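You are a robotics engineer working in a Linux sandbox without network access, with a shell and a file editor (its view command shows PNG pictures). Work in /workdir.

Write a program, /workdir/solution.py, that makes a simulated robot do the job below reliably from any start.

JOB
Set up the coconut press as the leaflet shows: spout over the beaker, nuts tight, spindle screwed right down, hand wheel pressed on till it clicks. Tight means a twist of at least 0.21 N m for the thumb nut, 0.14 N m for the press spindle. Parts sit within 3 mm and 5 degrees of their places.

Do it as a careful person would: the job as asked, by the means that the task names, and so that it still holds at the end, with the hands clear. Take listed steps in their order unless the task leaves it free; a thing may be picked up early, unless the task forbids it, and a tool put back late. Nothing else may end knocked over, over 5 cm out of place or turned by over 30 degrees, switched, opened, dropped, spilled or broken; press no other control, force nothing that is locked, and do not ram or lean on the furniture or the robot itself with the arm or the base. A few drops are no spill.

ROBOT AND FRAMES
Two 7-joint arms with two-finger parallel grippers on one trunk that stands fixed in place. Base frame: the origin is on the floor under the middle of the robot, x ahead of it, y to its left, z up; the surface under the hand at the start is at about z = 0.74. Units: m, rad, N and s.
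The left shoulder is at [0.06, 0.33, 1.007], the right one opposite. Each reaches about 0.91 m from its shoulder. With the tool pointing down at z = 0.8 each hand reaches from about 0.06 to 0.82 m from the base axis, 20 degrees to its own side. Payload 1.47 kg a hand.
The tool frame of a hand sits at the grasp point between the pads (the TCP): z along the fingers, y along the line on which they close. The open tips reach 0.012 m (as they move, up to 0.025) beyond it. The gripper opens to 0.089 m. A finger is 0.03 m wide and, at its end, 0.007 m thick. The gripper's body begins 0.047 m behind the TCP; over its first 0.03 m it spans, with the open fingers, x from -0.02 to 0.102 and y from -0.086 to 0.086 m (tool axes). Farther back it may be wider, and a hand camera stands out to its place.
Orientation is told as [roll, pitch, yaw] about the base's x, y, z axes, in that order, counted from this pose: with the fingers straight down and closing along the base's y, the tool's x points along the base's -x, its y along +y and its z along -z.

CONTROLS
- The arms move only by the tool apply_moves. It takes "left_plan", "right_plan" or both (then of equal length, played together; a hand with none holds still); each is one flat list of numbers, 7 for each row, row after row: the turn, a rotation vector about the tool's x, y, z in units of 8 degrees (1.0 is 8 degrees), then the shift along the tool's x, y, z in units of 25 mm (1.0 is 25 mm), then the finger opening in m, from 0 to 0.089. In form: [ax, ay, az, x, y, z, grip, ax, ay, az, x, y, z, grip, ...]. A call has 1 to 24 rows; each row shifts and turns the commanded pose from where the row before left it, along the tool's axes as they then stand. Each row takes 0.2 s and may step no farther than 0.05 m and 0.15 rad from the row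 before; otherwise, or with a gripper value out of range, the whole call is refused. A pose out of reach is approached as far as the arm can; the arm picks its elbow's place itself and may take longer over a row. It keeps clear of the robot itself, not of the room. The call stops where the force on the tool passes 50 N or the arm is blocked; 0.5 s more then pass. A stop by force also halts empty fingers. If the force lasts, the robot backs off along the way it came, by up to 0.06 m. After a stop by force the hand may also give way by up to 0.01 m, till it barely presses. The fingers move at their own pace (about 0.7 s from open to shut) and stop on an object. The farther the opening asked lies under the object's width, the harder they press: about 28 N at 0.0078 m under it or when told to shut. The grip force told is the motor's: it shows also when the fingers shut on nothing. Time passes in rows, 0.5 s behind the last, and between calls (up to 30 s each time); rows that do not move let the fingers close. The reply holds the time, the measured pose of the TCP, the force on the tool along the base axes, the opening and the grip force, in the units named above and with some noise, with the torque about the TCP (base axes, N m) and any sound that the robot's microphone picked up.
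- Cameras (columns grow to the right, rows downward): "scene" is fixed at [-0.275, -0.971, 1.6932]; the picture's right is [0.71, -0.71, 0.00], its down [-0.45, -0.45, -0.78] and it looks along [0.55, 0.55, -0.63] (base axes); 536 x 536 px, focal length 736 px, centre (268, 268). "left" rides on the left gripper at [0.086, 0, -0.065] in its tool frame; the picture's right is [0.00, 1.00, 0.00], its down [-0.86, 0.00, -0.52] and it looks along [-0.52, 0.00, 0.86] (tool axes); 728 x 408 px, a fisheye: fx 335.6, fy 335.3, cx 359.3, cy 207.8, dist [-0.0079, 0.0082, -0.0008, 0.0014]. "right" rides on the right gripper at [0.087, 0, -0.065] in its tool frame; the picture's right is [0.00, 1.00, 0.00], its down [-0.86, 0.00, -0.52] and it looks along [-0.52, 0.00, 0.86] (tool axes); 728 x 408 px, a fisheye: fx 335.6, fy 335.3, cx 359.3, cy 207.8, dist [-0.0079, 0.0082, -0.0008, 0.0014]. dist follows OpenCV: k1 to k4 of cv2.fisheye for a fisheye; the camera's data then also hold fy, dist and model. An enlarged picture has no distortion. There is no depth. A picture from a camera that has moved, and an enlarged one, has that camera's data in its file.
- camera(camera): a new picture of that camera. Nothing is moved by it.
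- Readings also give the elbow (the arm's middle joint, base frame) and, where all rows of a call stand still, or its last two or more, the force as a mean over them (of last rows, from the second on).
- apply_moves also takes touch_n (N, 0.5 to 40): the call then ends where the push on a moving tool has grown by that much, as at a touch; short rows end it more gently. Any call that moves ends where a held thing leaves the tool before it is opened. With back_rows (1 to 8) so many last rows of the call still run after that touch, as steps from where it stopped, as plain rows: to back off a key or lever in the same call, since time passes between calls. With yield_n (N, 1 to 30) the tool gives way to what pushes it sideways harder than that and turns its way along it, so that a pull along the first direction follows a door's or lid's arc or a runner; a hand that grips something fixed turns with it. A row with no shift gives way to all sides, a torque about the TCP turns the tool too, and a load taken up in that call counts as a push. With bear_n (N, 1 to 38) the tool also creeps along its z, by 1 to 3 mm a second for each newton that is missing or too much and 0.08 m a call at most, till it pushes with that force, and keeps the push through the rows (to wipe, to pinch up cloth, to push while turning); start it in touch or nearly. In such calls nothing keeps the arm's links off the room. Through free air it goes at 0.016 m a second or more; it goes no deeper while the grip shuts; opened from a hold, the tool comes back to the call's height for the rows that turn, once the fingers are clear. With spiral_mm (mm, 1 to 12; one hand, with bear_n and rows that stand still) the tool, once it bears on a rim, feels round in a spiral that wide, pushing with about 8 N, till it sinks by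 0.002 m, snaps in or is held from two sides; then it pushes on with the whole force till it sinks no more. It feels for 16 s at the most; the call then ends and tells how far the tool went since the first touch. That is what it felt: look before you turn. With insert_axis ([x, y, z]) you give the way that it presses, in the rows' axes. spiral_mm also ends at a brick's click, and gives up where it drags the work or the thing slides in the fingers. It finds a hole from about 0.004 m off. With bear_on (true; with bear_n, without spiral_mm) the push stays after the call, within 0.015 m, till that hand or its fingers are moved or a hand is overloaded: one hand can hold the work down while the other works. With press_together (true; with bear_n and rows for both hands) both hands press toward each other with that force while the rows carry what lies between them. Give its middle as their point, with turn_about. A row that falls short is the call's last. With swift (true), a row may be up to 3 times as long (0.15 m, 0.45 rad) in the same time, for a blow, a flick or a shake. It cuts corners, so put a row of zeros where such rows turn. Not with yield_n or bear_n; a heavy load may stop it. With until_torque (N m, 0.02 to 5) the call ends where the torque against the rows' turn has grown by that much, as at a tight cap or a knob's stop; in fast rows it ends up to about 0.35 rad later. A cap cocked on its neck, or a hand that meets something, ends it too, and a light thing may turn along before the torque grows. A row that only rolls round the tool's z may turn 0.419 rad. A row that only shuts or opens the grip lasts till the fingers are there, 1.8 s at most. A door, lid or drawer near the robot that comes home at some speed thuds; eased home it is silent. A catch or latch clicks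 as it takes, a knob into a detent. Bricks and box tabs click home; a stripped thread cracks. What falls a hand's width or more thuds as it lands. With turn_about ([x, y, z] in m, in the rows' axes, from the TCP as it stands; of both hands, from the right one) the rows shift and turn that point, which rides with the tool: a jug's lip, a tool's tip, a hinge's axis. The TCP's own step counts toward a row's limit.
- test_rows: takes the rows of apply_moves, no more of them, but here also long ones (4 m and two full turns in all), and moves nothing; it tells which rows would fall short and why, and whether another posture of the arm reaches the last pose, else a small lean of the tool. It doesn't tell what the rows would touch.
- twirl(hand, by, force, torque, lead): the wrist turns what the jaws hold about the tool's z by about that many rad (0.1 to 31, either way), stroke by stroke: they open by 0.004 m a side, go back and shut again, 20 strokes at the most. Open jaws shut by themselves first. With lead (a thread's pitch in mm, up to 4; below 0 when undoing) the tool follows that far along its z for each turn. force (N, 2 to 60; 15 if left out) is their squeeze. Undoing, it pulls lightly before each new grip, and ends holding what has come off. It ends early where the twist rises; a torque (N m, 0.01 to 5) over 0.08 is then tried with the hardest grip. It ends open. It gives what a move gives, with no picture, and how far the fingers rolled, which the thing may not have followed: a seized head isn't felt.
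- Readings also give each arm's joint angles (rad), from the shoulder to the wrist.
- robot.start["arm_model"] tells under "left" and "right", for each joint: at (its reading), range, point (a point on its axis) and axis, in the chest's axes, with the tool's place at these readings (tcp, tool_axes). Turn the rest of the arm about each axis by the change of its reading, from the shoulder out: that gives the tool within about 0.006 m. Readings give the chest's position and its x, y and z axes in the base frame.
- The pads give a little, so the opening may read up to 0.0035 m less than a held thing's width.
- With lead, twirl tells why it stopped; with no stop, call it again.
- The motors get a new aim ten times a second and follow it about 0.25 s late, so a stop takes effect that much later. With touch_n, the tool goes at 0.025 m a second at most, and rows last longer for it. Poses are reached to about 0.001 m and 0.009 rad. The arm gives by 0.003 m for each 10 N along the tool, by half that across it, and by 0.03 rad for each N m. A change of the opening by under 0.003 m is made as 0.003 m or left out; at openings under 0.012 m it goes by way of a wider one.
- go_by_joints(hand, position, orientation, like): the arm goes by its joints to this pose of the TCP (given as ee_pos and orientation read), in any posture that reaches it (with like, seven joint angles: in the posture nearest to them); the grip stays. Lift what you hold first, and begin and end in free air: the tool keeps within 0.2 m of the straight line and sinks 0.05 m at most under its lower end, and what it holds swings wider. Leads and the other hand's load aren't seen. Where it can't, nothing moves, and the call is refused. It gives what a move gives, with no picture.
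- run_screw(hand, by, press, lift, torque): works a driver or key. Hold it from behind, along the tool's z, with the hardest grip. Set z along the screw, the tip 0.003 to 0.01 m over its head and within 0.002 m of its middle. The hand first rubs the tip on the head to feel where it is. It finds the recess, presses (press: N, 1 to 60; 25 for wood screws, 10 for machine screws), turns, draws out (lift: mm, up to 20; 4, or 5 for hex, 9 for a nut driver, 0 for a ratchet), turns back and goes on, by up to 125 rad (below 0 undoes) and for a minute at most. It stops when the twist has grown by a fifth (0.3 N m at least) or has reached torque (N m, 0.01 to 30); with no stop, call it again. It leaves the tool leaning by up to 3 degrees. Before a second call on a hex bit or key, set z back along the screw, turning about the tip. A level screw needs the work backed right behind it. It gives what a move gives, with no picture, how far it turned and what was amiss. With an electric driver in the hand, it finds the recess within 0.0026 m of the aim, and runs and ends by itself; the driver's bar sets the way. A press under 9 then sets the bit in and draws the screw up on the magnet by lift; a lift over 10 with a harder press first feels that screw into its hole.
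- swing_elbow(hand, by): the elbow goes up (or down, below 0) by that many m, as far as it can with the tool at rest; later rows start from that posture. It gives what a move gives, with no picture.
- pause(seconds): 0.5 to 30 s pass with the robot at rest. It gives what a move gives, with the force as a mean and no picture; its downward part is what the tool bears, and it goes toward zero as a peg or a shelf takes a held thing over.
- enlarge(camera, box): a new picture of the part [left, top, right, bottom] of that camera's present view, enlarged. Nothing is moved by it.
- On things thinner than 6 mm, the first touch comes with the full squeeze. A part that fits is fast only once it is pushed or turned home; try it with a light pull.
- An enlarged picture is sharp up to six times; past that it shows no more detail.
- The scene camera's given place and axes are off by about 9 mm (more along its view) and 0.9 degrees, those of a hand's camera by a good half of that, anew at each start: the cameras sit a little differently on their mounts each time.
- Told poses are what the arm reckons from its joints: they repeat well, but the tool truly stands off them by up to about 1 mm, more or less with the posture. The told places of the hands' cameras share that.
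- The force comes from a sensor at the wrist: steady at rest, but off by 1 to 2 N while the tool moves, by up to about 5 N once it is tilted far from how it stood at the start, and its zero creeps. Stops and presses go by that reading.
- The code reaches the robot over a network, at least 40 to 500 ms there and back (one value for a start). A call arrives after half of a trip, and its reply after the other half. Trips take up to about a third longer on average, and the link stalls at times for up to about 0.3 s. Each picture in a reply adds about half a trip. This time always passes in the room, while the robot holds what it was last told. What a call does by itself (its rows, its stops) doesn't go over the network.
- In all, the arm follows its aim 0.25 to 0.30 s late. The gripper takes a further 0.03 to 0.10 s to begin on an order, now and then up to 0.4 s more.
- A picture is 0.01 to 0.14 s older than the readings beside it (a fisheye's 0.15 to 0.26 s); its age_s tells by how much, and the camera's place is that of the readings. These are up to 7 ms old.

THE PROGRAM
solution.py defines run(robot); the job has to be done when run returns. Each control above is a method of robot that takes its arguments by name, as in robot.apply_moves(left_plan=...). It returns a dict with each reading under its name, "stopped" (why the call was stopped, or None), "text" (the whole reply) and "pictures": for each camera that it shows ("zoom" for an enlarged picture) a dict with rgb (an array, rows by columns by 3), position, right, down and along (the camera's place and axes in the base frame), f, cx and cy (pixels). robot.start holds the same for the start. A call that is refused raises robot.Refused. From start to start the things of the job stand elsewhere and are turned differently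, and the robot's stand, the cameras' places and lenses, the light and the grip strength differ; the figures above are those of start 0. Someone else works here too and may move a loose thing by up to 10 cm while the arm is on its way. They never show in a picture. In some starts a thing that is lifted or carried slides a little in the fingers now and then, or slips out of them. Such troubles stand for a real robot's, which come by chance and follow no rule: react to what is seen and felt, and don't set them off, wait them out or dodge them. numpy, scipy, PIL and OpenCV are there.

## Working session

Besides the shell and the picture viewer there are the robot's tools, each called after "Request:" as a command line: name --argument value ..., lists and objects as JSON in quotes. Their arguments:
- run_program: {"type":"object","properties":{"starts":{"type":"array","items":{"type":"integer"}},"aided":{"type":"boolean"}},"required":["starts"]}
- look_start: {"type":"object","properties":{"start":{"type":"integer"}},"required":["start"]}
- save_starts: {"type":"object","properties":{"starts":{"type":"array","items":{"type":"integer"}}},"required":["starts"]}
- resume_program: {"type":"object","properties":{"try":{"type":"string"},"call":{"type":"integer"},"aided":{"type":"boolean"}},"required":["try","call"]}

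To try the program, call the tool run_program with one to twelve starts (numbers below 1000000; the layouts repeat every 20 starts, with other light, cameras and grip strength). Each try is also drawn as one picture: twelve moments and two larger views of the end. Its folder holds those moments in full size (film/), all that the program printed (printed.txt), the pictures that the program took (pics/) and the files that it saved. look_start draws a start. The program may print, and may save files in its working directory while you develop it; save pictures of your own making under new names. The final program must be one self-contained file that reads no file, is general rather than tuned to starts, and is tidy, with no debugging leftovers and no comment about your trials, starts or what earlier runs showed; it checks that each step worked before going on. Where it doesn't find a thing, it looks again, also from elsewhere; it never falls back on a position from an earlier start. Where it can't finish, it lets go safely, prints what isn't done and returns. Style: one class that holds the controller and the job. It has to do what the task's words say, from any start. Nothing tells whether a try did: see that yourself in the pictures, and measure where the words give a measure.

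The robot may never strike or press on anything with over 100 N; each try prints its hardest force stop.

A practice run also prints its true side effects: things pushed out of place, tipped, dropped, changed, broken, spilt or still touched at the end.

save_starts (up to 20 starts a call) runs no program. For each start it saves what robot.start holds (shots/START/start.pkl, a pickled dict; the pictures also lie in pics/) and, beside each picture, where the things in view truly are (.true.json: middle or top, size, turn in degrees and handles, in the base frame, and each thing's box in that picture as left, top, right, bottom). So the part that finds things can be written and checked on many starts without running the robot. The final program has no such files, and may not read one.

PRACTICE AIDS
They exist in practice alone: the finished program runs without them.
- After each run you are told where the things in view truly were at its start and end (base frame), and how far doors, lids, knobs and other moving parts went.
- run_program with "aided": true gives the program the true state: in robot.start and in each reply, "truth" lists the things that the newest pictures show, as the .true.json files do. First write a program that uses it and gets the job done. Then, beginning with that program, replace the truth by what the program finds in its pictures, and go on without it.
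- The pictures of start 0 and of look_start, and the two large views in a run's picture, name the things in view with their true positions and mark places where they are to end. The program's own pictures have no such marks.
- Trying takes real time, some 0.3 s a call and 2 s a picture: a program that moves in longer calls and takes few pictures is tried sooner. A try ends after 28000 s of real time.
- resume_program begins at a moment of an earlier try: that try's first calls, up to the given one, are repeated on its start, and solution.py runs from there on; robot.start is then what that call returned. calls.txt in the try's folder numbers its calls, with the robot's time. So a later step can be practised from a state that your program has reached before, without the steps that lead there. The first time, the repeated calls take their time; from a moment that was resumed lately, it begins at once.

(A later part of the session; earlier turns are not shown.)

View /workdir/m.png

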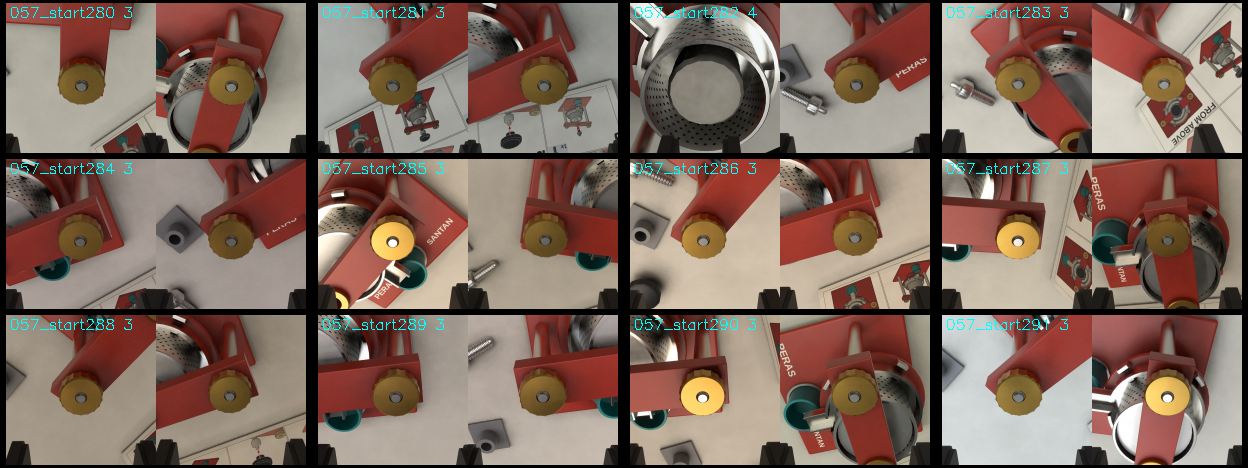

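View /workdir/runs/057_start287/film.png

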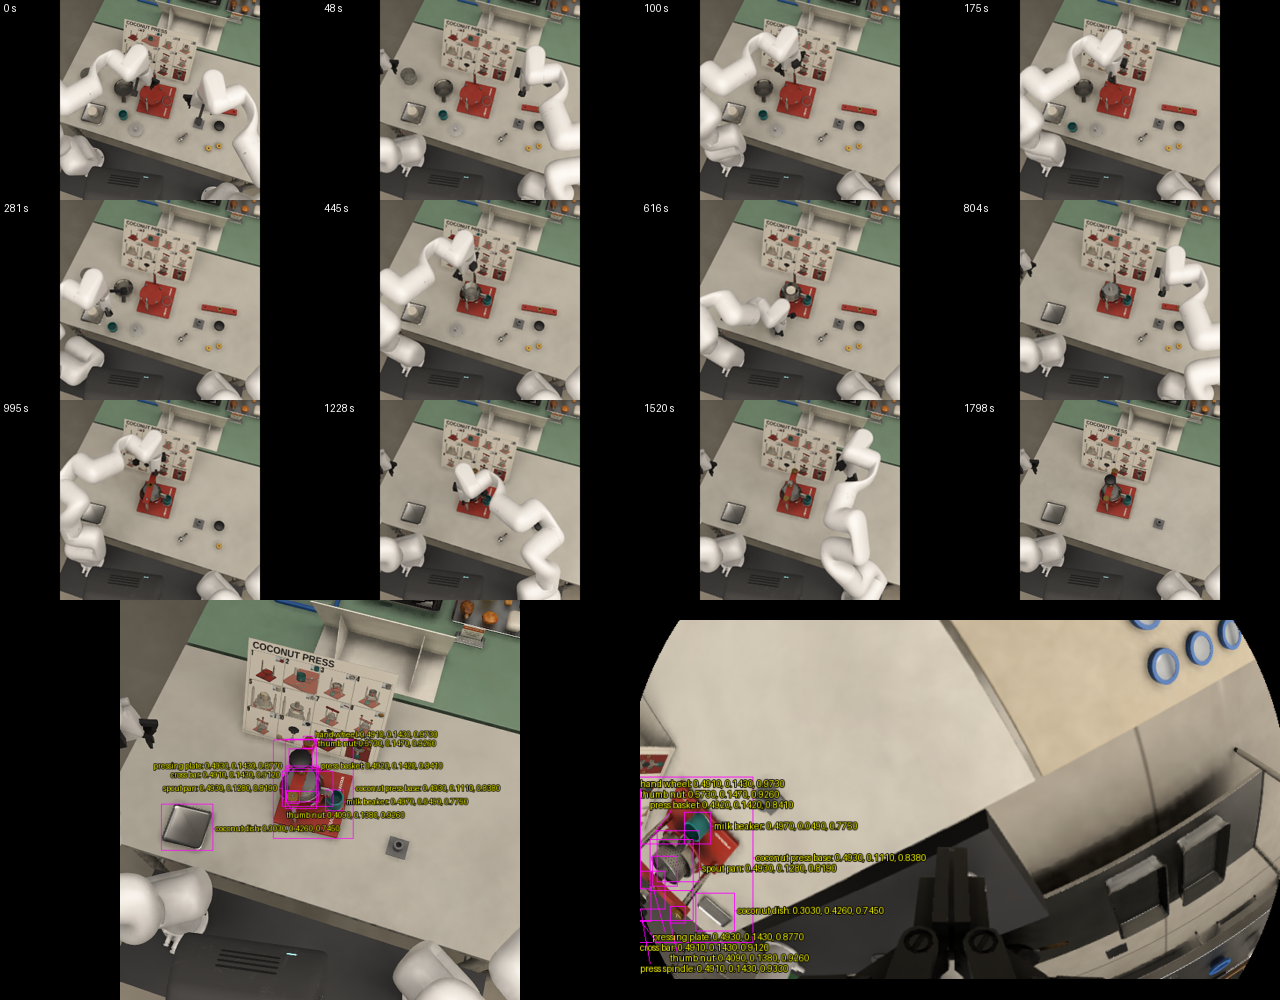

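```bash
cd /workdir && cat > last.py <<'EOF'
import glob,cv2,numpy as np
ims=[]
for run,sel in (('057_start282',lambda ks,n:[ks[1],n-1]),('057_start286',lambda ks,n:[ks[-1],n-3,n-1]),('057_start287',lambda ks,n:[ks[-1],n-3,n-1])):
    fs=sorted([f for f in glob.glob(f'runs/{run}/pics/*.png') if '/000_' not in f],key=lambda f:int(f.split('/')[-1].split('_')[0]))
    L=[l.split() for l in open(f'runs/{run}/calls.txt') if l[0].isdigit()]
    P=[int(l[0]) for l in L if l[3] in('enlarge','camera')]
    ks=[i for i in range(1,len(P)) if P[i]-P[i-1]>25]
    for k in sel(ks,len(fs)):
        im=cv2.resize(cv2.imread(fs[k]),(320,320),interpolation=cv2.INTER_AREA); cv2.putText(im,f'{run[-3:]} #{k}',(4,20),0,.7,(0,255,255),2); ims.append(im)
cv2.imwrite('m57.png',np.vstack([np.hstack(ims[:4]),np.hstack(ims[4:])]))
EOF
python3 last.py; cat runs/05[67]_start*/printed.txt | sed 's/stopped in row.*/slipped out/' | sort | uniq -c
```

```text
     24 The press is set up.
      1 Trouble with the bar: slipped out
      1 Trouble with the bar: the bar is not where it was.
      3 Trouble with the basket: the basket is not where it was.
      1 Trouble with the beaker: the beaker is not where it was.
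      1 Trouble with the pan: the pan is not where it was.
      3 Trouble with the plate: slipped out
      1 Trouble with the second nut: slipped out
      1 Trouble with the wheel: slipped out
```

View /workdir/m57.png

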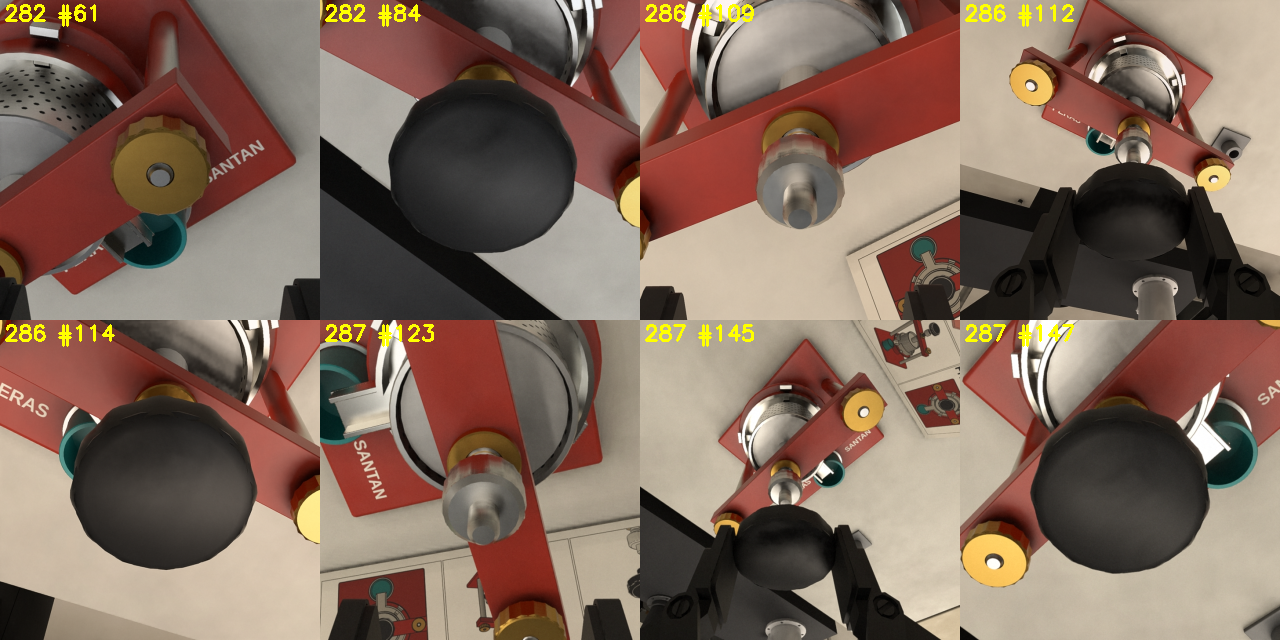

